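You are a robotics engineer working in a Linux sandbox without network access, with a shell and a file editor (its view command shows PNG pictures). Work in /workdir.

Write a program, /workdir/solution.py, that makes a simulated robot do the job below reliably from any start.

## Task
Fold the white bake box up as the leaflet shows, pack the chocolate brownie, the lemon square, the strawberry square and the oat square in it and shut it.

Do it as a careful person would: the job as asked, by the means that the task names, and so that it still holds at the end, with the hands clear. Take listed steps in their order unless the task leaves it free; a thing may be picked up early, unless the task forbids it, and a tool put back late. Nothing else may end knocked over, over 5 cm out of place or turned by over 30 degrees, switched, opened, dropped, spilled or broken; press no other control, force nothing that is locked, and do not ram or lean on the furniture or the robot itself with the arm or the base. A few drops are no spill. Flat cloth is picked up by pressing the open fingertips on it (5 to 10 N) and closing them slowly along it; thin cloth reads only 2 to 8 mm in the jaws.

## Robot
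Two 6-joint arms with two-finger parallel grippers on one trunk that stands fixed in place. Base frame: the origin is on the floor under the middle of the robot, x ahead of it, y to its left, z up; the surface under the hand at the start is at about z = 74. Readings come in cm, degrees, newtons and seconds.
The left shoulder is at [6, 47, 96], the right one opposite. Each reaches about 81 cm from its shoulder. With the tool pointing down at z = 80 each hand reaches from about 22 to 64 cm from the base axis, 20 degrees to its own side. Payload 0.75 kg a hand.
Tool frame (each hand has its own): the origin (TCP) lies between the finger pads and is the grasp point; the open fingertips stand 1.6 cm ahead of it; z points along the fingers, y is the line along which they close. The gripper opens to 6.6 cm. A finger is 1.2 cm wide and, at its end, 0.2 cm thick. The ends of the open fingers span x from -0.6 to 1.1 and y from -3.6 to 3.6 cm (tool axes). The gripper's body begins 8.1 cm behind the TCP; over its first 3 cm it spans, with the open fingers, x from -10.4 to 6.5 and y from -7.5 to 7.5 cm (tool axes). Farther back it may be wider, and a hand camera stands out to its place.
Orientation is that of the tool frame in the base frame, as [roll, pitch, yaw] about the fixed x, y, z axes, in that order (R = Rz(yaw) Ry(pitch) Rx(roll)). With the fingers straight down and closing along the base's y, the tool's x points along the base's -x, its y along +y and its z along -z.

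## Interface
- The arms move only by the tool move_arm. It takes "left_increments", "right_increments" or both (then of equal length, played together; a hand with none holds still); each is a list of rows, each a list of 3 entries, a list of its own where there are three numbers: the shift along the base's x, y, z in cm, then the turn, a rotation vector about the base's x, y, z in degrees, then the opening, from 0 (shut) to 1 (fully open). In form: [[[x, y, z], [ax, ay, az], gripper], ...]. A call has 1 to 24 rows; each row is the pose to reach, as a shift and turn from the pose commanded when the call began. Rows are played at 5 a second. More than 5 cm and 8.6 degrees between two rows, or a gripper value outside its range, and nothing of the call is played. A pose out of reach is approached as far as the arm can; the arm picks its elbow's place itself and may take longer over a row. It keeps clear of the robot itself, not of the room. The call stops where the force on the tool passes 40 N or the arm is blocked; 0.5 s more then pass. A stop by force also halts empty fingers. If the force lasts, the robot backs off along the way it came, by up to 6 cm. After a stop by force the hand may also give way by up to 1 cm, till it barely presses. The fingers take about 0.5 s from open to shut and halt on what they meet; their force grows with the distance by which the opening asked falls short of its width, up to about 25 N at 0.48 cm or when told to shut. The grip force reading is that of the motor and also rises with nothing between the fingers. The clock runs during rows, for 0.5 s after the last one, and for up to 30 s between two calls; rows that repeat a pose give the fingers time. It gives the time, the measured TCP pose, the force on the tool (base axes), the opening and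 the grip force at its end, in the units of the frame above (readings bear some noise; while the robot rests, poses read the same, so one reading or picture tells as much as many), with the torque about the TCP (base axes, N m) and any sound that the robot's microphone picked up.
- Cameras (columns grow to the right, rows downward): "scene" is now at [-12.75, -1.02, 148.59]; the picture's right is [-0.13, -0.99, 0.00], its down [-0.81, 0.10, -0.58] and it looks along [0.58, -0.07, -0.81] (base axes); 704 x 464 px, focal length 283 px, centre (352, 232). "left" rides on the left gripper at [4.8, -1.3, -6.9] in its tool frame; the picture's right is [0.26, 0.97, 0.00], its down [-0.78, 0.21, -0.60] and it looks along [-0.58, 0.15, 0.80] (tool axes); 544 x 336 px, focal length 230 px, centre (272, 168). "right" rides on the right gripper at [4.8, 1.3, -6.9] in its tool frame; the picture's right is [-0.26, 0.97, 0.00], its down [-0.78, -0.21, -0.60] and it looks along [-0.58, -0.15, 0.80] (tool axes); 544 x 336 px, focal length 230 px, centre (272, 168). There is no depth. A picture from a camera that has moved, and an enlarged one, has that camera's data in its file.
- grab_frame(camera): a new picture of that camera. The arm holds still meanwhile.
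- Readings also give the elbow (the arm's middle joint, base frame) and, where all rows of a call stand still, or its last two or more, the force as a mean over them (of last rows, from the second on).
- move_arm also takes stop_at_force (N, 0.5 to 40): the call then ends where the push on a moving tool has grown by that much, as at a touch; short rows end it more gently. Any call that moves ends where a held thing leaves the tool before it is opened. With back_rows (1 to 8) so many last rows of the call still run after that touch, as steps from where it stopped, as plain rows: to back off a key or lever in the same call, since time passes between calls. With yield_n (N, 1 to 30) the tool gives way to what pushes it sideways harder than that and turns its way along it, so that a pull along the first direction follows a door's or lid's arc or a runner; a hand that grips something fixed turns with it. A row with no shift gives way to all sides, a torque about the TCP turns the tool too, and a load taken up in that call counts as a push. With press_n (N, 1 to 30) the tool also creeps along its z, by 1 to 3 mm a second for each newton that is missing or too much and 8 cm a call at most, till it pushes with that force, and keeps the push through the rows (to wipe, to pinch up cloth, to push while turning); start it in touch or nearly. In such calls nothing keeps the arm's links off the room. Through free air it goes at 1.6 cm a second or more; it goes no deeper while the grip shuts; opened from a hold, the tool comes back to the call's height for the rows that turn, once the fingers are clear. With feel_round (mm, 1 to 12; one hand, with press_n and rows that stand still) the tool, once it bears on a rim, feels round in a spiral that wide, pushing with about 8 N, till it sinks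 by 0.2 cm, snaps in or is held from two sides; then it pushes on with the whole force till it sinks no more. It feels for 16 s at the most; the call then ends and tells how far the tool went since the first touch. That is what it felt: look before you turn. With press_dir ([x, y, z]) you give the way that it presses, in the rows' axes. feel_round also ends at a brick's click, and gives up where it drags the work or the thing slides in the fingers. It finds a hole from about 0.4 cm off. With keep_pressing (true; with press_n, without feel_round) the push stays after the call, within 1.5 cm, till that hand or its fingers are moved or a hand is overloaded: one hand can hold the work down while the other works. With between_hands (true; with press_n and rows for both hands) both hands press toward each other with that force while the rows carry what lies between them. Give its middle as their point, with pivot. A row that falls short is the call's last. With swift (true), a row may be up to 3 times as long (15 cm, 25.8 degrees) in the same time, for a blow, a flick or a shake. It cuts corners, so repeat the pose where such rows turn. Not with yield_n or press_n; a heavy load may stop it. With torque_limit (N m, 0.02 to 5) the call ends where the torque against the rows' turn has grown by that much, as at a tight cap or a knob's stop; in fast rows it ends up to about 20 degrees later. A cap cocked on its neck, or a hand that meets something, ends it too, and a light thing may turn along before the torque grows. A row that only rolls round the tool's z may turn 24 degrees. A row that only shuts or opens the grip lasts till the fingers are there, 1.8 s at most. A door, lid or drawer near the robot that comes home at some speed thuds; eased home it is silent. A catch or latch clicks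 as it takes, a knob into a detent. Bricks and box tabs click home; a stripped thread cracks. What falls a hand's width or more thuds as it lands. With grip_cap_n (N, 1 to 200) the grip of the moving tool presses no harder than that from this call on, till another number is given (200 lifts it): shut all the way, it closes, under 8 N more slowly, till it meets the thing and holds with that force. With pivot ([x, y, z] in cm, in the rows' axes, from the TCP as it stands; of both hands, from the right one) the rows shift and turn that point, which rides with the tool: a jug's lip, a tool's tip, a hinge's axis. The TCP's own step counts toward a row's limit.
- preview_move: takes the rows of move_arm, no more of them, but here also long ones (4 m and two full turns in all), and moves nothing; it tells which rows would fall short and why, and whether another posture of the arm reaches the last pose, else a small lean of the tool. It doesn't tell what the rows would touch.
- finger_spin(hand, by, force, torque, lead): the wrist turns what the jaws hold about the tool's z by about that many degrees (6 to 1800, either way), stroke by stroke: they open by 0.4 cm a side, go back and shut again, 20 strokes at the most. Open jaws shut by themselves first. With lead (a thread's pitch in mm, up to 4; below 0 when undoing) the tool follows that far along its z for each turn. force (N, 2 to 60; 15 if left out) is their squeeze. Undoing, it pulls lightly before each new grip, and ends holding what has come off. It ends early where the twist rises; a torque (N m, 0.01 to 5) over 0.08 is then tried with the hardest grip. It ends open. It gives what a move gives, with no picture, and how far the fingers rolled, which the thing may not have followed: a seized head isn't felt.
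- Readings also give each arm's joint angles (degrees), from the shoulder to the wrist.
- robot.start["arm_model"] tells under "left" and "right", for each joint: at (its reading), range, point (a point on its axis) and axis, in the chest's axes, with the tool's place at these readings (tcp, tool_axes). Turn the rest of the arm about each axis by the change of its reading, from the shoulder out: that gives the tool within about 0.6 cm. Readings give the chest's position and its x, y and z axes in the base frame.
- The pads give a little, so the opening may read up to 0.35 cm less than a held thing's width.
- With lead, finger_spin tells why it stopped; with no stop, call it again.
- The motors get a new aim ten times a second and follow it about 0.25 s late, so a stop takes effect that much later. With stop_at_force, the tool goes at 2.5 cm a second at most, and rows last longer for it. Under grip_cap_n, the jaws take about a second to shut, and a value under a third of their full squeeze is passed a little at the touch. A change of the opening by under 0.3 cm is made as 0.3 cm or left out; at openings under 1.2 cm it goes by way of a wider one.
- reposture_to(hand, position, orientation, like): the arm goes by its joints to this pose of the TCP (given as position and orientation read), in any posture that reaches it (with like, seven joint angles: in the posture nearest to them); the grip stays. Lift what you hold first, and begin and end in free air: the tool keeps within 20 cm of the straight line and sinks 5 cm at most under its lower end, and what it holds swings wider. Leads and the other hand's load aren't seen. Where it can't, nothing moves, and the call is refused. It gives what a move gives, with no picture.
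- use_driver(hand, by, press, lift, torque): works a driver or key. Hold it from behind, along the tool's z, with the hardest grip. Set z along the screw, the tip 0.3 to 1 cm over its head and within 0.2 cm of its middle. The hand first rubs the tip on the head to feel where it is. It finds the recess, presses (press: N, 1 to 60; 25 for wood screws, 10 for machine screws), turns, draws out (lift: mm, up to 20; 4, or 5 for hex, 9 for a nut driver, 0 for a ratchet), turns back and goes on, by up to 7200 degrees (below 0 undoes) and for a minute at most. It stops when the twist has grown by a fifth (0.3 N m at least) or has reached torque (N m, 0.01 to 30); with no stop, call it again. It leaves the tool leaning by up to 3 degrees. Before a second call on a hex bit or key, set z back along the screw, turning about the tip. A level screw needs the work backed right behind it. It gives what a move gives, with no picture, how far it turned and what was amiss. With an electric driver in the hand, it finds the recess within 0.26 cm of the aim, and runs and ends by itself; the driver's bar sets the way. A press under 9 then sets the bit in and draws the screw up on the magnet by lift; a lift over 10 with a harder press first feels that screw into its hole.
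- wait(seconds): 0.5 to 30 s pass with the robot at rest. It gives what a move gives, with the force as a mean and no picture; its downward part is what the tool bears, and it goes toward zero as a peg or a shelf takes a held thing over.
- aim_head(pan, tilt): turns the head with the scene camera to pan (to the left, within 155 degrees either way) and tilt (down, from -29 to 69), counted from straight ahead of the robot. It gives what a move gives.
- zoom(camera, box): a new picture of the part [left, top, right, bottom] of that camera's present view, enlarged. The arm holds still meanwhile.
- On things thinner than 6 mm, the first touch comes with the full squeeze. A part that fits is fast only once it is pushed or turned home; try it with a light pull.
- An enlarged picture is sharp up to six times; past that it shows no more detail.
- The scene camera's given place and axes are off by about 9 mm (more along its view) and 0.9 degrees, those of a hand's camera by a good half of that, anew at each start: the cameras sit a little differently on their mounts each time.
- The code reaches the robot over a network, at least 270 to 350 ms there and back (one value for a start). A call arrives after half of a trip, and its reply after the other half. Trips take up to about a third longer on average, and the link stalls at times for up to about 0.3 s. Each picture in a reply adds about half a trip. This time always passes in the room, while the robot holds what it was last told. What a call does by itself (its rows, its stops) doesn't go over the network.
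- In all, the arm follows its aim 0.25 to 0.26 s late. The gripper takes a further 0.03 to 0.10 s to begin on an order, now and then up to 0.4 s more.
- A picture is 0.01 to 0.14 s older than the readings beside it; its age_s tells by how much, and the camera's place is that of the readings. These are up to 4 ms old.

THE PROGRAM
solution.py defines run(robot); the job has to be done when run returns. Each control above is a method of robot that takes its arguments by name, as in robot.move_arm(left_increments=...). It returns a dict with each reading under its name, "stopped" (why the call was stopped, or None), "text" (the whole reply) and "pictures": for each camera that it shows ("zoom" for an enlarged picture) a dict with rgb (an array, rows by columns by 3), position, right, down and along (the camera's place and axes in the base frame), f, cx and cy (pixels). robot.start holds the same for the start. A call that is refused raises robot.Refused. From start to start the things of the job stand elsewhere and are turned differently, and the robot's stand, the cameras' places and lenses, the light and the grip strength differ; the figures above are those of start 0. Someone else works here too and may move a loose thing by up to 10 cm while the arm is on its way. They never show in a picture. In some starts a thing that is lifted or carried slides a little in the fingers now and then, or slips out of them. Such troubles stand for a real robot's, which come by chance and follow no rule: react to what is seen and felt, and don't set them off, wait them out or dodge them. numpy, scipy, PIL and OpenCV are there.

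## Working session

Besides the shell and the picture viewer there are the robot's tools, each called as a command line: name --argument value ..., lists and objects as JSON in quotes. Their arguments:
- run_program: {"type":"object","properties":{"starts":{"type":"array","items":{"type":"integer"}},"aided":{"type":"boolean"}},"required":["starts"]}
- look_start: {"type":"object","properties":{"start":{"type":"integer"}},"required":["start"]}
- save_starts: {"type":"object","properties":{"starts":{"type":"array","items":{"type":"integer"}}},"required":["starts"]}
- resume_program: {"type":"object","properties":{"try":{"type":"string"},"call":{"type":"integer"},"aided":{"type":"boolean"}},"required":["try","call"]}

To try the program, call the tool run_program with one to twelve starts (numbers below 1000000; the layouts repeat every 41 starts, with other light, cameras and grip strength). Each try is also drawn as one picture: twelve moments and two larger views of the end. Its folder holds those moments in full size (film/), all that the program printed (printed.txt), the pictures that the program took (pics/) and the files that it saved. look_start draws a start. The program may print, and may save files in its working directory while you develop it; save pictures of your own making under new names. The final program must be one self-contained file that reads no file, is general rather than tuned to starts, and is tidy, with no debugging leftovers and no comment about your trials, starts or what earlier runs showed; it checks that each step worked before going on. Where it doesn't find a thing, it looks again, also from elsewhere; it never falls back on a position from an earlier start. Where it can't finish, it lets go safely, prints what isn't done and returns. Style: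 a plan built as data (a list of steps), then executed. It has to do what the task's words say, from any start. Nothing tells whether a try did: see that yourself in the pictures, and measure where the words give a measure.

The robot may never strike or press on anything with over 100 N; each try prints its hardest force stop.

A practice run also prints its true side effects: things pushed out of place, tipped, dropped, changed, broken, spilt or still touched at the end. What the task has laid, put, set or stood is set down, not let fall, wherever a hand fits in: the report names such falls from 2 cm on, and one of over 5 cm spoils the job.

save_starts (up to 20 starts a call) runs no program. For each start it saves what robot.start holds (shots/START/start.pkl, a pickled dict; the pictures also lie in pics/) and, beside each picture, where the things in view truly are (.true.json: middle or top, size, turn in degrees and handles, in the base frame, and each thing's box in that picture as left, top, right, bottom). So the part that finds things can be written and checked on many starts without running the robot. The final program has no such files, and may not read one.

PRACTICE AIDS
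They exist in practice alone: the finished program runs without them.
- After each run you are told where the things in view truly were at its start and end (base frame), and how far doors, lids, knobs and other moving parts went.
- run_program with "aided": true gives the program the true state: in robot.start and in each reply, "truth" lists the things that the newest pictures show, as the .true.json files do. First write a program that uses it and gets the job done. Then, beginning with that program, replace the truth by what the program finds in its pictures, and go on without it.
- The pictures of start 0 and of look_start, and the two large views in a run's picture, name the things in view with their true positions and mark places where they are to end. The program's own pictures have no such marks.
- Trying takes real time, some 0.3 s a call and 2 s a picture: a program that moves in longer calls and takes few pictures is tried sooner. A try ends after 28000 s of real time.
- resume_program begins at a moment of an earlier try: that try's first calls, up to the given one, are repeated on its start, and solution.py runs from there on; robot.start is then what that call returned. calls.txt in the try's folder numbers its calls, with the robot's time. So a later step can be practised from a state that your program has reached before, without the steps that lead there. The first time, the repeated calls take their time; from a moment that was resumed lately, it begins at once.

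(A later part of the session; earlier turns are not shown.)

View /tmp/m.png

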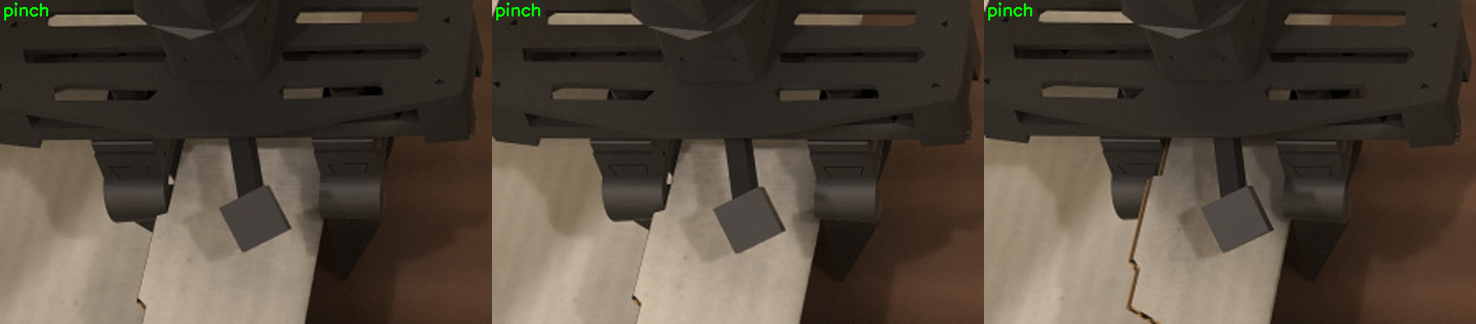

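```bash
cd /workdir && ls && wc -l src/*.py roll.py exp.py
```

```text
__pycache__
calfit.pkl
dv.py
exp.py
kin.py
last.sh
lib1.py
mk.sh
mock.py
mont.py
old
pics
roll.py
runs
shots
solution.py
src
start0
t1.py
t2.py
t3.py
t4.py
t5.py
t6.py
vis.py
  165 src/a_base.py
  104 src/b_box.py
  244 src/c_sight.py
  192 src/d_rig.py
   98 src/dev.py
  170 src/e_work.py
  241 src/f_fold.py
   27 roll.py
   34 exp.py
 1275 total
```

```bash
cd /workdir && cat src/a_base.py src/b_box.py
```

```text
"""Fold the white bake box, pack the four cakes in it and shut it.

Lengths are in cm, forces in N, joint values and rotation vectors in radians,
all other angles in degrees.
"""
from contextlib import suppress
from dataclasses import dataclass, field, replace

import cv2
import numpy as np
from scipy.spatial.transform import Rotation

TABLE = 74.0
UP = np.array([0.0, 0.0, 1.0])


class Trouble(Exception):
    """A step has not worked."""


# --------------------------------------------------------------------------
# Rotations
# --------------------------------------------------------------------------

def unit(v):
    return v / (np.linalg.norm(v, axis=-1, keepdims=True) + 1e-12)


def rotation(vector):
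    return Rotation.from_rotvec(vector).as_matrix()


def rotation_vector(R):
    return Rotation.from_matrix(R).as_rotvec()


def turn(axis, degrees):
    return rotation(unit(np.asarray(axis, float)) * np.radians(degrees))


def angle_between(A, B):
    return np.degrees(np.linalg.norm(rotation_vector(A @ B.T)))


def about_y(a):
    c, s = np.cos(a), np.sin(a)
    return np.array([[c, 0, s], [0, 1, 0], [-s, 0, c]])


def about_z(a):
    c, s = np.cos(a), np.sin(a)
    return np.array([[c, -s, 0], [s, c, 0], [0, 0, 1]])


def heading(degrees):
    return about_z(np.radians(degrees))[:, 0]


def bearing(v):
    return np.degrees(np.arctan2(v[1], v[0]))


def pointing_down(closing):
    """The tool's axes with the fingers straight down and closing along a level direction."""
    return np.column_stack([np.cross(UP, closing), closing, -UP])


def leaning(toward, degrees):
    """The turn that carries the wrist over toward a level direction."""
    return turn(np.cross(UP, toward), degrees)


# --------------------------------------------------------------------------
# The arms
# --------------------------------------------------------------------------

SIDE = {"left": 1, "right": -1}
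UPPER_ARM, ELBOW_OFFSET, FOREARM, HAND = 30.585, np.radians(11.23), 30.0, 19.97
JOINT_LOW = np.radians([-175, -104, 2, -175, -105, -175])
JOINT_HIGH = np.radians([175, 70, 178, 175, 126, 175])
FULL_GAP = 6.6


def shoulder(hand):
    return np.array([6.0, 47.0 * SIDE[hand], 96.0])


def chain(hand, q):
    """The TCP, the tool's axes, and each joint's axis and a point on it."""
    s, root = SIDE[hand], shoulder(hand)
    waist = about_z(-s * q[0])
    elbow = root + waist @ about_y(q[1] + ELBOW_OFFSET)[:, 2] * UPPER_ARM
    forearm = waist @ about_y(q[1] + q[2])
    wrist = elbow + forearm[:, 2] * FOREARM
    rolled = forearm @ about_z(-s * q[3])
    R = rolled @ about_y(q[4]) @ about_z(-s * q[5])
    axes = np.array([-s * UP, waist[:, 1], waist[:, 1], -s * forearm[:, 2], rolled[:, 1], -s * R[:, 2]])
    return wrist + R[:, 2] * HAND, R, axes, np.array([root, root, elbow, wrist, wrist, wrist])


def forward(hand, q):
    return chain(hand, q)[:2]


def inverse(hand, p, R, near=np.array([0, 0, 0, 0, 1.5, 0])):
    """The joint values for a tool pose, with the elbow up and the wrist nearest to a posture."""
    s, d = SIDE[hand], p - R[:, 2] * HAND - shoulder(hand)
    span = np.clip(np.linalg.norm(d), 1.0, UPPER_ARM + FOREARM - 1e-3)
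    slope = np.arctan2(np.hypot(d[0], d[1]), d[2])
    q1 = -s * np.arctan2(d[1], d[0])
    q2 = slope - np.arccos((UPPER_ARM ** 2 + span ** 2 - FOREARM ** 2) / (2 * UPPER_ARM * span)) - ELBOW_OFFSET
    q3 = slope + np.arccos((FOREARM ** 2 + span ** 2 - UPPER_ARM ** 2) / (2 * FOREARM * span)) - q2
    M = (about_z(-s * q1) @ about_y(q2 + q3)).T @ R
    bend, roll, spin = np.arccos(np.clip(M[2, 2], -1, 1)), np.arctan2(M[1, 2], M[0, 2]), np.arctan2(M[2, 1], -M[2, 0])
    wrists = np.array([[-s * roll, bend, -s * spin], [-s * (roll + np.pi), -bend, -s * (spin + np.pi)]])
    change = (wrists - near[3:] + np.pi) % (2 * np.pi) - np.pi
    return np.r_[q1, q2, q3, near[3:] + change[np.argmin(np.abs(change).sum(1))]]


def gravity_torques(hand, q):
    """What the links' weight puts on each joint, in N m."""
    tcp, _, axes, points = chain(hand, q)
    root, elbow, wrist = points[1:4]
    links = [(0.79, root + 0.7 * (elbow - root), 2), (0.32, elbow + 0.35 * (wrist - elbow), 3),
             (0.41, elbow + 0.83 * (wrist - elbow), 4), (0.115, wrist + 0.23 * (tcp - wrist), 5),
             (0.6, wrist + 0.65 * (tcp - wrist), 6)]
    torques = np.zeros(6)
    for mass, middle, joints in links:
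        torques[:joints] -= 0.0981 * mass * np.cross(axes, middle - points)[:joints, 2]
    return torques


def fingertip(side, width):
    """A fingertip (side -1 or 1), or the point between them (0), in the tool's frame."""
    return np.array([0.25, side * width / 2, 1.6])


def finger_edges(side):
    """Points along the four edges of a finger (or of both, shut: side 0), from its tip, in the tool's axes."""
    return np.array([(x * (0.6 + 0.25 * h), y * (0.2 + 0.38 * h) * (y * side >= 0), -h)
                     for h in np.arange(0, 5.5, 0.1) for x in (-1, 1) for y in (-1, 1)])


def hand_spheres(hand, width):
    """Balls (x, y, z, radius) that fill the gripper above its fingers, in the tool's frame."""
    balls = [(0, y, -9.8, 2.5) for y in (-5.4, -2.7, 0, 2.7, 5.4)]
    balls += [(0.2, s * (width / 2 + 1.3), -5.6, 2.4) for s in (-1, 1)]
    balls += [(0, 0, -13, 4), (0, 0, -16.5, 3.6), (0, 0, -20, 3.8), (-7.8, 0, -10.6, 3.2), (-4.2, 0, -12.5, 2.4),
              (5.0, -1.3 * SIDE[hand], -7.4, 1.8)]
    return np.array(balls, float)


def finger_spheres(width):
    return np.array([(0.25, s * (width / 2 + 0.5 * r), z, r) for s in (-1, 1)
                     for z, r in ((1.0, 0.6), (-0.2, 1.0), (-1.7, 1.5), (-3.4, 2.0))])


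def arm_spheres(hand, q, width):
    """Balls that fill a whole arm, in the base frame; the fingers' eight come first."""
    tcp, R, _, points = chain(hand, q)
    balls = np.vstack([finger_spheres(width), hand_spheres(hand, width)])
    balls[:, :3] = balls[:, :3] @ R.T + tcp
    links = [np.c_[np.linspace(a, b, 8), np.full(8, r)] for a, b, r in ((*points[2:4], 4.0), (*points[1:3], 5.0))]
    return np.vstack([balls, *links])


# --------------------------------------------------------------------------
# The box: x runs across it, y from its front to the lid, the origin lies
# under the middle of its floor
# --------------------------------------------------------------------------

CARD = 0.3


@dataclass
class Panel:
    """A part of the flat blank."""
    parent: str     # the panel that it hangs on
    crease: tuple   # the middle of that crease
    out: tuple      # the way from the crease to the panel's far edge
    outline: list
    cut: list       # which sides of the outline are cut edges

    def __post_init__(self):
        self.crease, self.out = np.array([*self.crease, 0.0]), np.array([*self.out, 0.0])
        self.outline = np.array(self.outline, float)
        self.axis = np.cross(self.out, UP)
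        self.length = ((self.outline - self.crease[:2]) @ self.out[:2]).max()
        self.hull = cv2.convexHull(np.float32(self.outline))[:, 0].astype(float)

    def beyond(self, points):
        """How far points of the panel's plane lie outside it; less than zero inside."""
        out = unit(np.roll(self.hull, -1, 0) - self.hull)[:, ::-1] * [1, -1]
        return ((points[:, None, :2] - self.hull) * out).sum(2).max(1)


def blank_panels():
    def whole(half):
        return half + [(-x, y) for x, y in half[::-1]]

    inner = [(7.9, -14.25), (7.65, -18.9), (6.2, -18.9), (6.0, -19.2), (3.0, -19.2), (2.8, -18.9)]
    panels = {
        "floor": Panel(None, (0, 0), (0, 1), whole([(8.15, -8.65), (8.15, 8.65)]), []),
        "front wall": Panel("floor", (0, -8.65), (0, -1), whole([(8.3, -8.65), (8.3, -13.55)]), [0, 2]),
        "wall top": Panel("front wall", (0, -13.55), (0, -1), whole([(7.9, -13.55), (7.9, -14.25)]), []),
        "inner wall": Panel("wall top", (0, -14.25), (0, -1), whole(inner), [0, 1, 3, 5, 7, 9, 10]),
        "back wall": Panel("floor", (0, 8.65), (0, 1), whole([(8.15, 8.65), (8.15, 13.65)]), [0, 2]),
        "lid": Panel("back wall", (0, 13.65), (0, 1), whole([(7.75, 13.65), (7.75, 29.95)]), []),
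        "lid flap": Panel("lid", (0, 29.95), (0, 1), whole([(7.25, 29.95), (6.05, 34.05)]), [0, 1, 2]),
    }
    side = [(8.15, -8.4), (13, -8.4), (13, 8.4), (8.15, 8.4)]
    front_ear = [(8.5, -8.4), (8.5, -14.25), (11.9, -14.25), (12.85, -12.2), (12.85, -8.4)]
    back_ear = [(8.5, 8.4), (8.5, 14.1), (11.9, 14.1), (12.85, 12.1), (12.85, 8.4)]
    wing = [(7.75, 14.3), (8.6, 14.4), (9.3, 14.9), (10.3, 15.9), (11.8, 18.8), (11.8, 27.7), (7.75, 29.3)]
    for name, s in (("left", -1), ("right", 1)):
        flip = np.array([s, 1])
        panels[f"{name} side"] = Panel("floor", (8.15 * s, 0), (s, 0), side * flip, [1])
        panels[f"{name} front ear"] = Panel(f"{name} side", (10.7 * s, -8.4), (0, -1), front_ear * flip, [0, 1, 2, 3])
        panels[f"{name} back ear"] = Panel(f"{name} side", (10.7 * s, 8.4), (0, 1), back_ear * flip, [0, 1, 2, 3])
        panels[f"{name} lid wing"] = Panel("lid", (7.75 * s, 23.2), (s, 0), wing * flip, [2, 3, 4, 5])
    return panels


def cut_edge_points(spacing=0.35):
    """Points along the blank's cut edges and slots: place, outward direction and panel number."""
    points = []
    for number, panel in enumerate(PANELS.values()):
        for k in panel.cut:
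            a, b = panel.outline[k], panel.outline[(k + 1) % len(panel.outline)]
            length = np.linalg.norm(b - a)
            out = np.array([b[1] - a[1], a[0] - b[0]]) / length
            out *= np.sign(out @ (a - panel.outline.mean(0)))
            for u in np.linspace(0.2, length - 0.2, max(2, int(length / spacing))):
                points.append((*(a + (b - a) * u / length), 0, *out, 0, number))
    for x in np.arange(3.0, 6.1, spacing):
        points += [(s * x, y, 0, 0, out, 0, 0) for s in (-1, 1) for y, out in ((-7.7, -1), (-8.15, 1))]
    points = np.array(points)
    return points[:, :3], points[:, 3:6], points[:, 6].astype(int)


def lineage(name):
    return [name] + lineage(PANELS[name].parent) if name else []


PANELS = blank_panels()
NUMBER = {name: k for k, name in enumerate(PANELS)}
CARRIES = np.array([[other in lineage(name) for other in PANELS] for name in PANELS])
EDGE_POINT, EDGE_OUT, EDGE_PANEL = cut_edge_points()


def panel_frames(folds):
    """Each panel's turn and shift from the flat blank's mid-plane into the box's frame."""
    R, t = np.tile(np.eye(3), (len(PANELS), 1, 1)), np.tile(UP * CARD / 2, (len(PANELS), 1))
    bends = rotation(np.array([p.axis for p in PANELS.values()]) * np.radians(folds)[:, None])
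    for k, panel in enumerate(PANELS.values()):
        if panel.parent:
            j = NUMBER[panel.parent]
            R[k], t[k] = R[j] @ bends[k], t[j] + R[j] @ (panel.crease - bends[k] @ panel.crease)
    return R, t


def hidden_by_panels(points, owners, eye, frames):
    hidden = np.zeros(len(points), bool)
    for k, (panel, R, t) in enumerate(zip(PANELS.values(), *frames)):
        a, b = (eye - t) @ R, (points - t) @ R
        crossing = np.flatnonzero((a[2] * b[:, 2] < 0) & (owners != k))
        at = a[:2] + (b[crossing, :2] - a[:2]) * (a[2] / (a[2] - b[crossing, 2]))[:, None]
        hidden[crossing] |= panel.beyond(at) < 0
    return hidden
```

```bash
cd /workdir && cat src/c_sight.py src/d_rig.py
```

```text
# --------------------------------------------------------------------------
# Seeing the box
# --------------------------------------------------------------------------

FINGER_HULL = [(1.7, (-0.6, 0.9), (-0.1, 0.3)), (-3.8, (-1.9, 2.2), (-0.2, 2.3)), (-6.0, (-2.5, 2.6), (-1.0, 3.6))]


def sample(image, uv):
    if not uv.size:
        return np.zeros(uv.shape[:-1] + image.shape[2:], image.dtype)
    rows = np.float32(uv).reshape(len(uv), -1, 2)
    values = cv2.remap(image, rows[..., 0], rows[..., 1], cv2.INTER_LINEAR, borderMode=cv2.BORDER_REPLICATE)
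    return values.reshape(uv.shape[:-1] + image.shape[2:])


class Shot:
    """A picture, with its camera and with the arms as they stood."""

    def __init__(self, picture, hand, arms):
        self.hand, self.rgb = hand, picture["rgb"]
        self.f, self.centre = picture["f"], np.array([picture["cx"], picture["cy"]]) - 0.5
        self.R = Rotation.from_matrix(np.transpose([picture["right"], picture["down"], picture["along"]])).as_matrix()
        self.p = np.array(picture["position"], float)
        self.arms = {name: (arm.q_read, arm.width) for name, arm in arms.items()}
        grey = cv2.GaussianBlur(self.rgb.astype(np.float32).mean(2), (0, 0), 0.8)
        self.grey = grey / np.float32(np.percentile(grey, 95))
        self.blocked = np.zeros(grey.shape, np.uint8)
        if hand:
            tcp, R = forward(hand, arms[hand].q_read)
            self.R, self.p = R.T @ self.R, (self.p - tcp) @ R

    def pixels(self, seen):
        """Where points that are given in the camera's frame lie in the picture."""
        return seen[..., :2] / np.maximum(seen[..., 2:], 0.5) * self.f + self.centre

    def rays(self, every):
        """The directions of a grid of pixels in the camera's frame."""
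        v, u = np.mgrid[:self.grey.shape[0]:every, :self.grey.shape[1]:every] + (every - 1) / 2
        return unit(np.dstack([u - self.centre[0], v - self.centre[1], np.full(u.shape, self.f)]))

    def clear(self, uv):
        inside = (uv > 2).all(-1) & (uv < np.array(self.grey.shape[::-1]) - 3).all(-1)
        return inside & (sample(self.blocked, uv) == 0)


class Sight:
    """One estimate, with its uncertainty, of the arms' and cameras' errors and of the box's place and folds.

    Each arm has six joint offsets and a turn and shift of its camera; the scene camera has a turn and shift.
    """
    PART = {"left": slice(0, 12), "right": slice(12, 24), "scene": slice(24, 30), "place": slice(30, 33),
            "folds": slice(33, 33 + len(PANELS))}
    SHAKE = np.array([0.002] * 3 + [0.04] * 3)

    def __init__(self):
        arm = np.r_[np.radians([1, 1, 1, 3, 2, 3]), [0.006] * 3, [0.4] * 3]
        spread = np.r_[arm, arm, [0.012] * 3, [0.8] * 3, 2, 2, 3, [0.01] * len(PANELS)]
        self.x, self.P = np.zeros(len(spread)), np.diag(spread ** 2)

    def offsets(self, hand):
        return self.x[self.PART[hand]][:6]

    @property
    def place(self):
        return self.x[self.PART["place"]].copy()

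    @property
    def folds(self):
        return self.x[self.PART["folds"]].copy()

    def fold(self, name):
        return self.folds[NUMBER[name]]

    def forget(self, index, value, spread):
        self.x[index] = value
        self.P[index], self.P[:, index] = 0, 0
        self.P[index, index] = np.square(spread)

    def expect_place(self, place, spread):
        self.forget(np.r_[self.PART["place"]], place, [spread, spread, 2.5 * spread])

    def expect_fold(self, name, angle, spread):
        self.forget(self.PART["folds"].start + NUMBER[name], angle, spread)

    def camera(self, shot, x=None):
        """The true axes and place of a shot's camera in the base frame."""
        x = self.x if x is None else x
        error = x[self.PART[shot.hand or "scene"]]
        if not shot.hand:
            return rotation(error[:3]) @ shot.R, shot.p + error[3:]
        tcp, R = forward(shot.hand, shot.arms[shot.hand][0] + error[:6])
        return R @ rotation(error[6:9]) @ shot.R, tcp + R @ (shot.p + error[9:])

    def eye(self, shot, x):
        """The same in the box's frame."""
        (R, p), place = self.camera(shot, x), x[self.PART["place"]]
        box = about_z(np.radians(place[2]))
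        return box.T @ R, (p - [*place[:2], TABLE]) @ box

    def eye_slopes(self, shot, x):
        """How the camera's turn, its shift and the folds follow each entry of the estimate."""
        R, p = self.eye(shot, x)
        slopes = np.zeros((6 + len(PANELS), len(x)))
        slopes[6:, self.PART["folds"]] = np.eye(len(PANELS))
        for k in np.r_[self.PART[shot.hand or "scene"], self.PART["place"]]:
            moved, shifted = self.eye(shot, x + 1e-4 * np.eye(len(x))[k])
            slopes[:6, k] = np.r_[(R.T @ moved)[[2, 0, 1], [1, 2, 0]], shifted - p] / 1e-4
        return slopes

    def block_arms(self, shot):
        """Mark the parts of the picture that the robot covers."""
        R, p = self.camera(shot)
        shot.blocked[:] = 0
        for hand, (q, width) in shot.arms.items():
            q = q + self.offsets(hand)
            if hand == shot.hand:
                tcp, axes = forward(hand, q)
                for s in (-1, 1):
                    rings = [[(x, s * (y + width / 2), z) for x in xs for y in ys] for z, xs, ys in FINGER_HULL]
                    for a, b in zip(rings, rings[1:]):
                        seen = (np.linspace(a, b, 6).reshape(-1, 3) @ axes.T + tcp - p) @ R
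                        cv2.fillConvexPoly(shot.blocked, cv2.convexHull(np.int32(shot.pixels(seen))), 1)
                continue
            balls = arm_spheres(hand, q, width)
            seen = (balls[:, :3] - p) @ R
            tangent = np.sqrt(np.maximum((seen ** 2).sum(1) - (balls[:, 3] + 0.7) ** 2, 0))
            shot.blocked |= cv2.resize(np.uint8((shot.rays(4) @ seen.T > tangent).any(2)), shot.grey.shape[::-1])
        shot.blocked = cv2.dilate(shot.blocked, np.ones((11, 11), np.uint8))

    @staticmethod
    def outline(shot, R, p, folds):
        """The cut edges as the camera sees them: points, pixels, outward normals there, and which are in view."""
        frames = panel_frames(folds)
        turns, shifts = frames[0][EDGE_PANEL], frames[1][EDGE_PANEL]
        face = np.sign(((p - shifts) * turns[:, :, 2]).sum(1))
        points = np.einsum("nij,nj->ni", turns, EDGE_POINT + np.outer(face, UP * CARD / 2)) + shifts
        out = np.einsum("nij,nj->ni", turns, EDGE_OUT)
        seen = (points - p) @ R
        uv = shot.pixels(seen)
        normal = unit((shot.pixels(seen + 0.05 * np.cross(out, turns[:, :, 2]) @ R) - uv)[:, ::-1] * [1, -1])
        normal *= np.sign((normal * (shot.pixels(seen + 0.05 * out @ R) - uv)).sum(1))[:, None]
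        return points, uv, normal, (seen[:, 2] > 2) & ~hidden_by_panels(points, EDGE_PANEL, p, frames)

    def rough_fit(self, shot, x):
        """The likeliest of many guesses at where the camera stands to the box."""
        R, p = self.eye(shot, x)
        points, _, normal, shown = self.outline(shot, R, p, x[self.PART["folds"]])
        points, normal, slopes = points[shown], normal[shown], self.eye_slopes(shot, x)[:6]
        spread = slopes @ self.P @ slopes.T + np.diag(self.SHAKE ** 2)
        root, random = np.linalg.cholesky(spread), np.random.default_rng(0)
        pixels_per_cm = shot.f / np.median(np.linalg.norm(points - p, axis=1))
        best = np.zeros(6)
        for scale, blur in ((1.2, 0.5), (0.4, 0.3), (0.15, 0.15)):
            soft = cv2.GaussianBlur(np.minimum(shot.grey, 0.7), (0, 0), max(1.5, blur * pixels_per_cm))
            slope = np.dstack([cv2.Sobel(soft, -1, 1, 0), cv2.Sobel(soft, -1, 0, 1)])
            draws = np.vstack([best, best + scale * random.standard_normal((700, 6))])
            moves = draws @ root.T
            uv = shot.pixels((points - p - moves[:, None, 3:]) @ (R @ rotation(moves[:, :3])))
            score = (np.maximum(-(sample(slope, uv) * normal).sum(-1), 0) * shot.clear(uv)).sum(1)
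            best = draws[np.argmax(score * (1 - 0.004 * (draws ** 2).sum(1)))]
        return x + self.P @ slopes.T @ np.linalg.solve(spread, root @ best)

    def match(self, shot, x, reach):
        """Pair edge points with the steps from light to dark that lie within reach (pixels) of them."""
        _, uv, normal, shown = self.outline(shot, *self.eye(shot, x), x[self.PART["folds"]])
        which = np.flatnonzero(shown & shot.clear(uv))
        uv, normal, steps = uv[which], normal[which], np.arange(-reach - 1, reach + 1.1, 0.5)
        profile = sample(shot.grey, uv[:, None] + steps[:, None] * normal[:, None])
        drop, steps = profile[:, :-4] - profile[:, 4:], steps[2:-2]
        k = np.clip(np.argmax(drop * np.exp(-0.5 * (steps / reach) ** 2), 1), 1, len(steps) - 2)
        a, b, c = (drop[np.arange(len(k)), k + i] for i in (-1, 0, 1))
        offset = steps[k] + 0.5 * np.clip((a - c) / (2 * (a - 2 * b + c) - 1e-9), -1, 1)
        return which, uv + offset[:, None] * normal, normal, np.clip(b / 0.15, 0, 1) ** 2

    def equations(self, shot, x, matched, reach):
        """The normal equations of one shot's matches, and each match's weight."""
        which, targets, normal, strength = matched
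        (R, p), folds = self.eye(shot, x), x[self.PART["folds"]]
        points, (turns, shifts) = self.outline(shot, R, p, folds)[0][which], panel_frames(folds)
        seen = (points - p) @ R
        miss = ((shot.pixels(seen) - targets) * normal).sum(1)
        pull = shot.f / seen[:, 2:] * np.c_[normal, -(normal * seen[:, :2]).sum(1) / seen[:, 2]]
        axes = np.einsum("kij,kj->ki", turns, [panel.axis for panel in PANELS.values()])
        creases = np.einsum("kij,kj->ki", turns, [panel.crease for panel in PANELS.values()]) + shifts
        swing = np.radians(np.cross(axes, points[:, None] - creases)) * CARRIES[EDGE_PANEL[which], :, None]
        J = np.c_[np.cross(pull, seen), -pull @ R.T, np.einsum("ni,nki->nk", pull @ R.T, swing)]
        noise = np.hypot(0.8, 0.04 * np.linalg.norm(pull, axis=1))
        weight = strength / (1 + (miss / (noise * reach / 4)) ** 2) ** 2
        A, b = J.T @ (J * (weight / noise ** 2)[:, None]), J.T @ (weight * miss / noise ** 2)
        shake = self.SHAKE * (1 if shot.hand else 0.05)
        loss = A[:, :6] @ np.linalg.inv(A[:6, :6] + np.diag(shake ** -2))
        slopes = self.eye_slopes(shot, x)
        return slopes.T @ (A - loss @ A[:6]) @ slopes, slopes.T @ (b - loss @ b[:6]), weight

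    def refine(self, shots, x):
        """The estimate that best fits the shots and what is known, its uncertainty, and the last shot's weights."""
        known = np.linalg.inv(self.P)
        for reach in (10, 7, 5, 4, 4):
            matches = [self.match(shot, x, reach) for shot in shots]
            for _ in range(2):
                parts = [self.equations(shot, x, m, reach) for shot, m in zip(shots, matches)]
                total = known + sum(part[0] for part in parts)
                x = x - np.linalg.solve(total, known @ (x - self.x) + sum(part[1] for part in parts))
        return x, np.linalg.inv(total), parts[-1][2]

    def see(self, shot):
        """Take a shot in, if the box is found in it."""
        self.block_arms(shot)
        x, P, weight = self.refine([shot], self.rough_fit(shot, self.x))
        shot.found = (weight > 0.3).sum(), len(weight)
        if (weight > 0.3).sum() < max(25, 0.5 * len(weight)):
            return False
        self.x, self.P = x, (P + P.T) / 2
        return True

    def top_view(self, shot, height, scale, x_range=(10, 90), y_range=(-70, 90)):
        """The picture laid onto a level plane, rows along the base's x, and each pixel's place."""
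        R, p = self.camera(shot)
        x, y = np.meshgrid(np.arange(*x_range, 1 / scale), np.arange(*y_range, 1 / scale), indexing="ij")
        places = np.dstack([x, y, np.full(x.shape, height)])
        uv = shot.pixels((places - p) @ R)
        return sample(shot.rgb, uv).astype(np.float32), shot.clear(uv), places

    def search(self, shot):
        """Find the flat blank anywhere on the table by its light shape on dark ground."""
        self.block_arms(shot)
        rgb, clear, places = self.top_view(shot, TABLE + CARD, 2)
        grey = rgb.min(2)
        light = np.float32(np.clip(3.5 * grey / np.percentile(grey[clear], 97) - 1.75, -0.5, 0.5) * clear)
        best = (-np.inf, None)
        for yaw in range(-90, 91, 2):
            shape = np.zeros((161, 161), np.uint8)
            for panel in PANELS.values():
                corners = panel.outline @ about_z(np.radians(yaw))[:2, :2].T * 2 + 80
                cv2.fillPoly(shape, [np.int32(np.round(corners[:, ::-1]))], 1)
            rim = cv2.dilate(shape, np.ones((9, 9), np.uint8)) - shape
            score = cv2.filter2D(light, -1, np.float32(shape / shape.sum() - rim / rim.sum()),
                                 borderType=cv2.BORDER_CONSTANT)
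            at = np.unravel_index(np.argmax(score), score.shape)
            if score[at] > best[0]:
                best = (score[at], (*places[at][:2], yaw))
        self.expect_place(best[1], 1.0)


# --------------------------------------------------------------------------
# Moving the arms
# --------------------------------------------------------------------------

STIFFNESS = np.array([155, 286, 450, 68, 76, 40])        # of the joints, N m per radian
FRICTION = np.array([0.13, 0.45, 0.42, 0.15, 0.2, 0.12])  # how far they lag, degrees


@dataclass
class Pose:
    """Where a fingertip (side -1 or 1) or the point between the two (0) is to be."""
    tip: np.ndarray
    R: np.ndarray
    gap: float = FULL_GAP   # the opening that is asked for
    side: int = 0
    width: float = None     # the opening to expect, where the fingers meet something
    push: np.ndarray = field(default_factory=lambda: np.zeros(3))

    @property
    def opening(self):
        return self.gap if self.width is None else self.width

    @property
    def tcp(self):
        return self.tip - self.R @ fingertip(self.side, self.opening)

    def but(self, **changes):
        return replace(self, **changes)

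    def shifted(self, by):
        return replace(self, tip=self.tip + by)

    def toward(self, goal, share):
        """The pose that share of the way to the goal; the goal's fingertip goes straight."""
        def blend(a, b):
            return a + (b - a) * share

        start = self.tcp + self.R @ fingertip(goal.side, self.opening)
        gap = blend(self.gap, goal.gap) if self.gap and goal.gap else goal.gap
        return Pose(blend(start, goal.tip), rotation(rotation_vector(goal.R @ self.R.T) * share) @ self.R, gap,
                    goal.side, blend(self.opening, goal.opening), blend(self.push, goal.push))


class Arm:
    """One arm's readings and commands. Commands lead the wanted pose by what the joints lag and sag."""

    def __init__(self, hand, sight, reply):
        self.hand, self.sight = hand, sight
        self.direction, self.extra, self.trim = np.zeros(6), np.zeros(6), np.zeros((2, 6))
        self.read(reply)
        self.anchor(FULL_GAP)

    def read(self, reply):
        R = Rotation.from_euler("xyz", reply[f"{self.hand}_orientation"], degrees=True).as_matrix()
        joints = np.radians(np.delete(reply[f"{self.hand}_joint angles"], 2))
        self.q_read = inverse(self.hand, np.array(reply[f"{self.hand}_position"]), R, joints)
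        self.width, self.grip = reply[f"{self.hand}_width"], reply[f"{self.hand}_gripper_force"]
        self.force = np.array(reply[f"{self.hand}_ft_force"])

    @property
    def q(self):
        return self.q_read + self.sight.offsets(self.hand)

    def now(self, side=0):
        tcp, R = forward(self.hand, self.q)
        return Pose(tcp + R @ fingertip(side, self.width), R, self.width, side)

    def anchor(self, gap):
        """Start anew from where the arm stands, when its last command is not known."""
        self.wanted, self.q_wanted, self.adrift = self.now().but(gap=gap, width=self.width), self.q, True
        self.command = forward(self.hand, self.q_read)

    def command_for(self, pose):
        """The TCP pose to command next in order to come to a pose."""
        q = inverse(self.hand, pose.tcp, pose.R, self.q_wanted)
        reversal = 0.005 if pose.push.any() else 0.0005
        direction = np.clip(self.direction + (q - self.q_wanted) / reversal, -1, 1)
        self.direction, self.extra = direction, self.extra * (direction * self.direction > 0)
        self.wanted, self.q_wanted = pose, q
        weight, (_, _, axes, points) = gravity_torques(self.hand, q), chain(self.hand, q)
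        load = np.cross(axes, (pose.tip - points) / 100) @ pose.push
        lag = np.radians(FRICTION + [0, 0.09 * abs(weight - load)[1], 0, 0, 0, 0]) + self.trim[0]
        lag *= np.interp(np.linalg.norm(pose.push), [0, 12], [1, 0.35])
        lead = lag * self.direction + self.trim[1] + self.extra + (load - weight) / STIFFNESS
        lead[1] += np.radians(0.075 * (weight[1] - 5.6))
        return forward(self.hand, q - self.sight.offsets(self.hand) + lead)

    def learn(self, q_before):
        """After a move through free air, correct the lead by a part of what was missed."""
        moved = abs(self.q - q_before) > np.radians(1.0)
        self.trim += 0.15 * moved * np.clip(self.q_wanted - self.q, -0.01, 0.01) * [self.direction, np.ones(6)]

    def make_up(self):
        """Let the next command make up for what the joints have missed."""
        missed = self.q_wanted - self.q
        self.extra = (self.extra + missed) * (missed * self.direction > 0)
        self.q_wanted = self.q

    def side_force(self):
        """The force across the fingers, told from how far the wrist is bent out of its command."""
        q, (tcp, R, axes, points) = self.q_read, chain(self.hand, self.q)
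        bent = inverse(self.hand, *self.command, q) - q - np.radians(FRICTION) * self.direction - self.trim[1]
        torques = STIFFNESS * bent + gravity_torques(self.hand, self.q)
        levers = np.cross(axes, (tcp + R @ fingertip(0, 0) - points) / 100)
        return -np.linalg.solve([levers[3], levers[4], R[:, 2]], [torques[3], torques[4], 0])


class Rig:
    """The robot's controls, in true coordinates."""

    def __init__(self, robot):
        self.robot, self.sight, self.reply = robot, Sight(), robot.start
        self.arms = {hand: Arm(hand, self.sight, robot.start) for hand in SIDE}

    def take(self, reply):
        self.reply = reply
        for arm in self.arms.values():
            arm.read(reply)
        return reply

    def shot(self, hand=None):
        camera = hand or "scene"
        return Shot(self.robot.grab_frame(camera=camera)["pictures"][camera], hand, self.arms)

    def close_up(self, overview, points):
        """An enlarged scene picture that shows these points."""
        R, p = self.sight.camera(overview)
        uv, size = overview.pixels((points - p) @ R), np.array(overview.grey.shape[::-1])
        half = size * min(0.5, max(((uv.max(0) - uv.min(0)) / 2 + 6) / size))
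        middle = np.clip((uv.max(0) + uv.min(0)) / 2, half, size - half)
        reply = self.robot.zoom(camera="scene", box=[*(middle - half), *(middle + half)])
        return Shot(reply["pictures"]["zoom"], None, self.arms)

    def settle(self, hand):
        """Make an arm's commanded pose known again. It has to be in free air."""
        arm = self.arms[hand]
        if arm.adrift:
            p, R = forward(hand, arm.q_read)
            angles = Rotation.from_matrix(R).as_euler("xyz", degrees=True)
            self.take(self.robot.reposture_to(hand=hand, position=list(p), orientation=list(angles),
                                              like=self.reply[f"{hand}_joint angles"]))
            arm.anchor(arm.wanted.gap)
            arm.command, arm.adrift = (p, R), False

    def move(self, paths, step=2.5, spin=6.0, jaw=3.0, hold=1, free=False, **options):
        """Take one or both hands through lists of poses.

        A row shifts by at most step, turns by at most spin and changes the opening by at most jaw.
        """
        arms = [self.arms[hand] for hand in paths]
        before, rows = [arm.q for arm in arms], [[(*arm.command, None) for arm in arms]]
        for goals in zip(*paths.values()):
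            starts = [arm.wanted for arm in arms]
            count = max(max(np.linalg.norm(a.tcp - b.tcp) / step, angle_between(a.R, b.R) / spin,
                            abs(a.opening - b.opening) / jaw, np.linalg.norm(a.push - b.push) / 8, 0.1)
                        for a, b in zip(starts, goals))
            for share in np.linspace(0, 1, int(np.ceil(count)) + 1)[1:]:
                poses = [a.toward(b, share) for a, b in zip(starts, goals)]
                rows += self.split(rows[-1], [(*arm.command_for(pose), pose.gap) for arm, pose in zip(arms, poses)])
            for arm, goal in zip(arms, goals):
                arm.wanted = goal
        rows = rows[1:] + rows[-1:] * hold
        for first in range(0, len(rows), 24):
            self.play(arms, rows[first:first + 24], options)
        if free:
            for arm, q in zip(arms, before):
                arm.learn(q)

    @staticmethod
    def split(last, row):
        """Rows that lead on to the given one within the limits of a row."""
        count = int(np.ceil(max(max(np.linalg.norm(b[0] - a[0]) / 4.9, angle_between(a[1], b[1]) / 8.4, 0.1)
                                for a, b in zip(last, row))))
        return [[(a[0] + (b[0] - a[0]) * u, rotation(rotation_vector(b[1] @ a[1].T) * u) @ a[1], b[2])
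                 for a, b in zip(last, row)] for u in np.linspace(0, 1, count + 1)[1:]]

    def play(self, arms, rows, options):
        increments = {}
        for arm, own in zip(arms, zip(*rows)):
            p0, R0 = arm.command
            increments[f"{arm.hand}_increments"] = [
                [list(p - p0), list(np.degrees(rotation_vector(R @ R0.T))), float(np.clip(gap / FULL_GAP, 0, 1))]
                for p, R, gap in own]
            arm.command = own[-1][:2]
        reply = self.take(self.robot.move_arm(**increments, **options))
        if reply["stopped"] or "as far as" in reply["text"]:
            for arm, (_, _, gap) in zip(arms, rows[-1]):
                arm.anchor(gap)
                arm.adrift = "is now the measured one" not in reply["text"]
            raise Trouble(f"a move ended early ({reply['stopped'] or 'out of reach'})")
```

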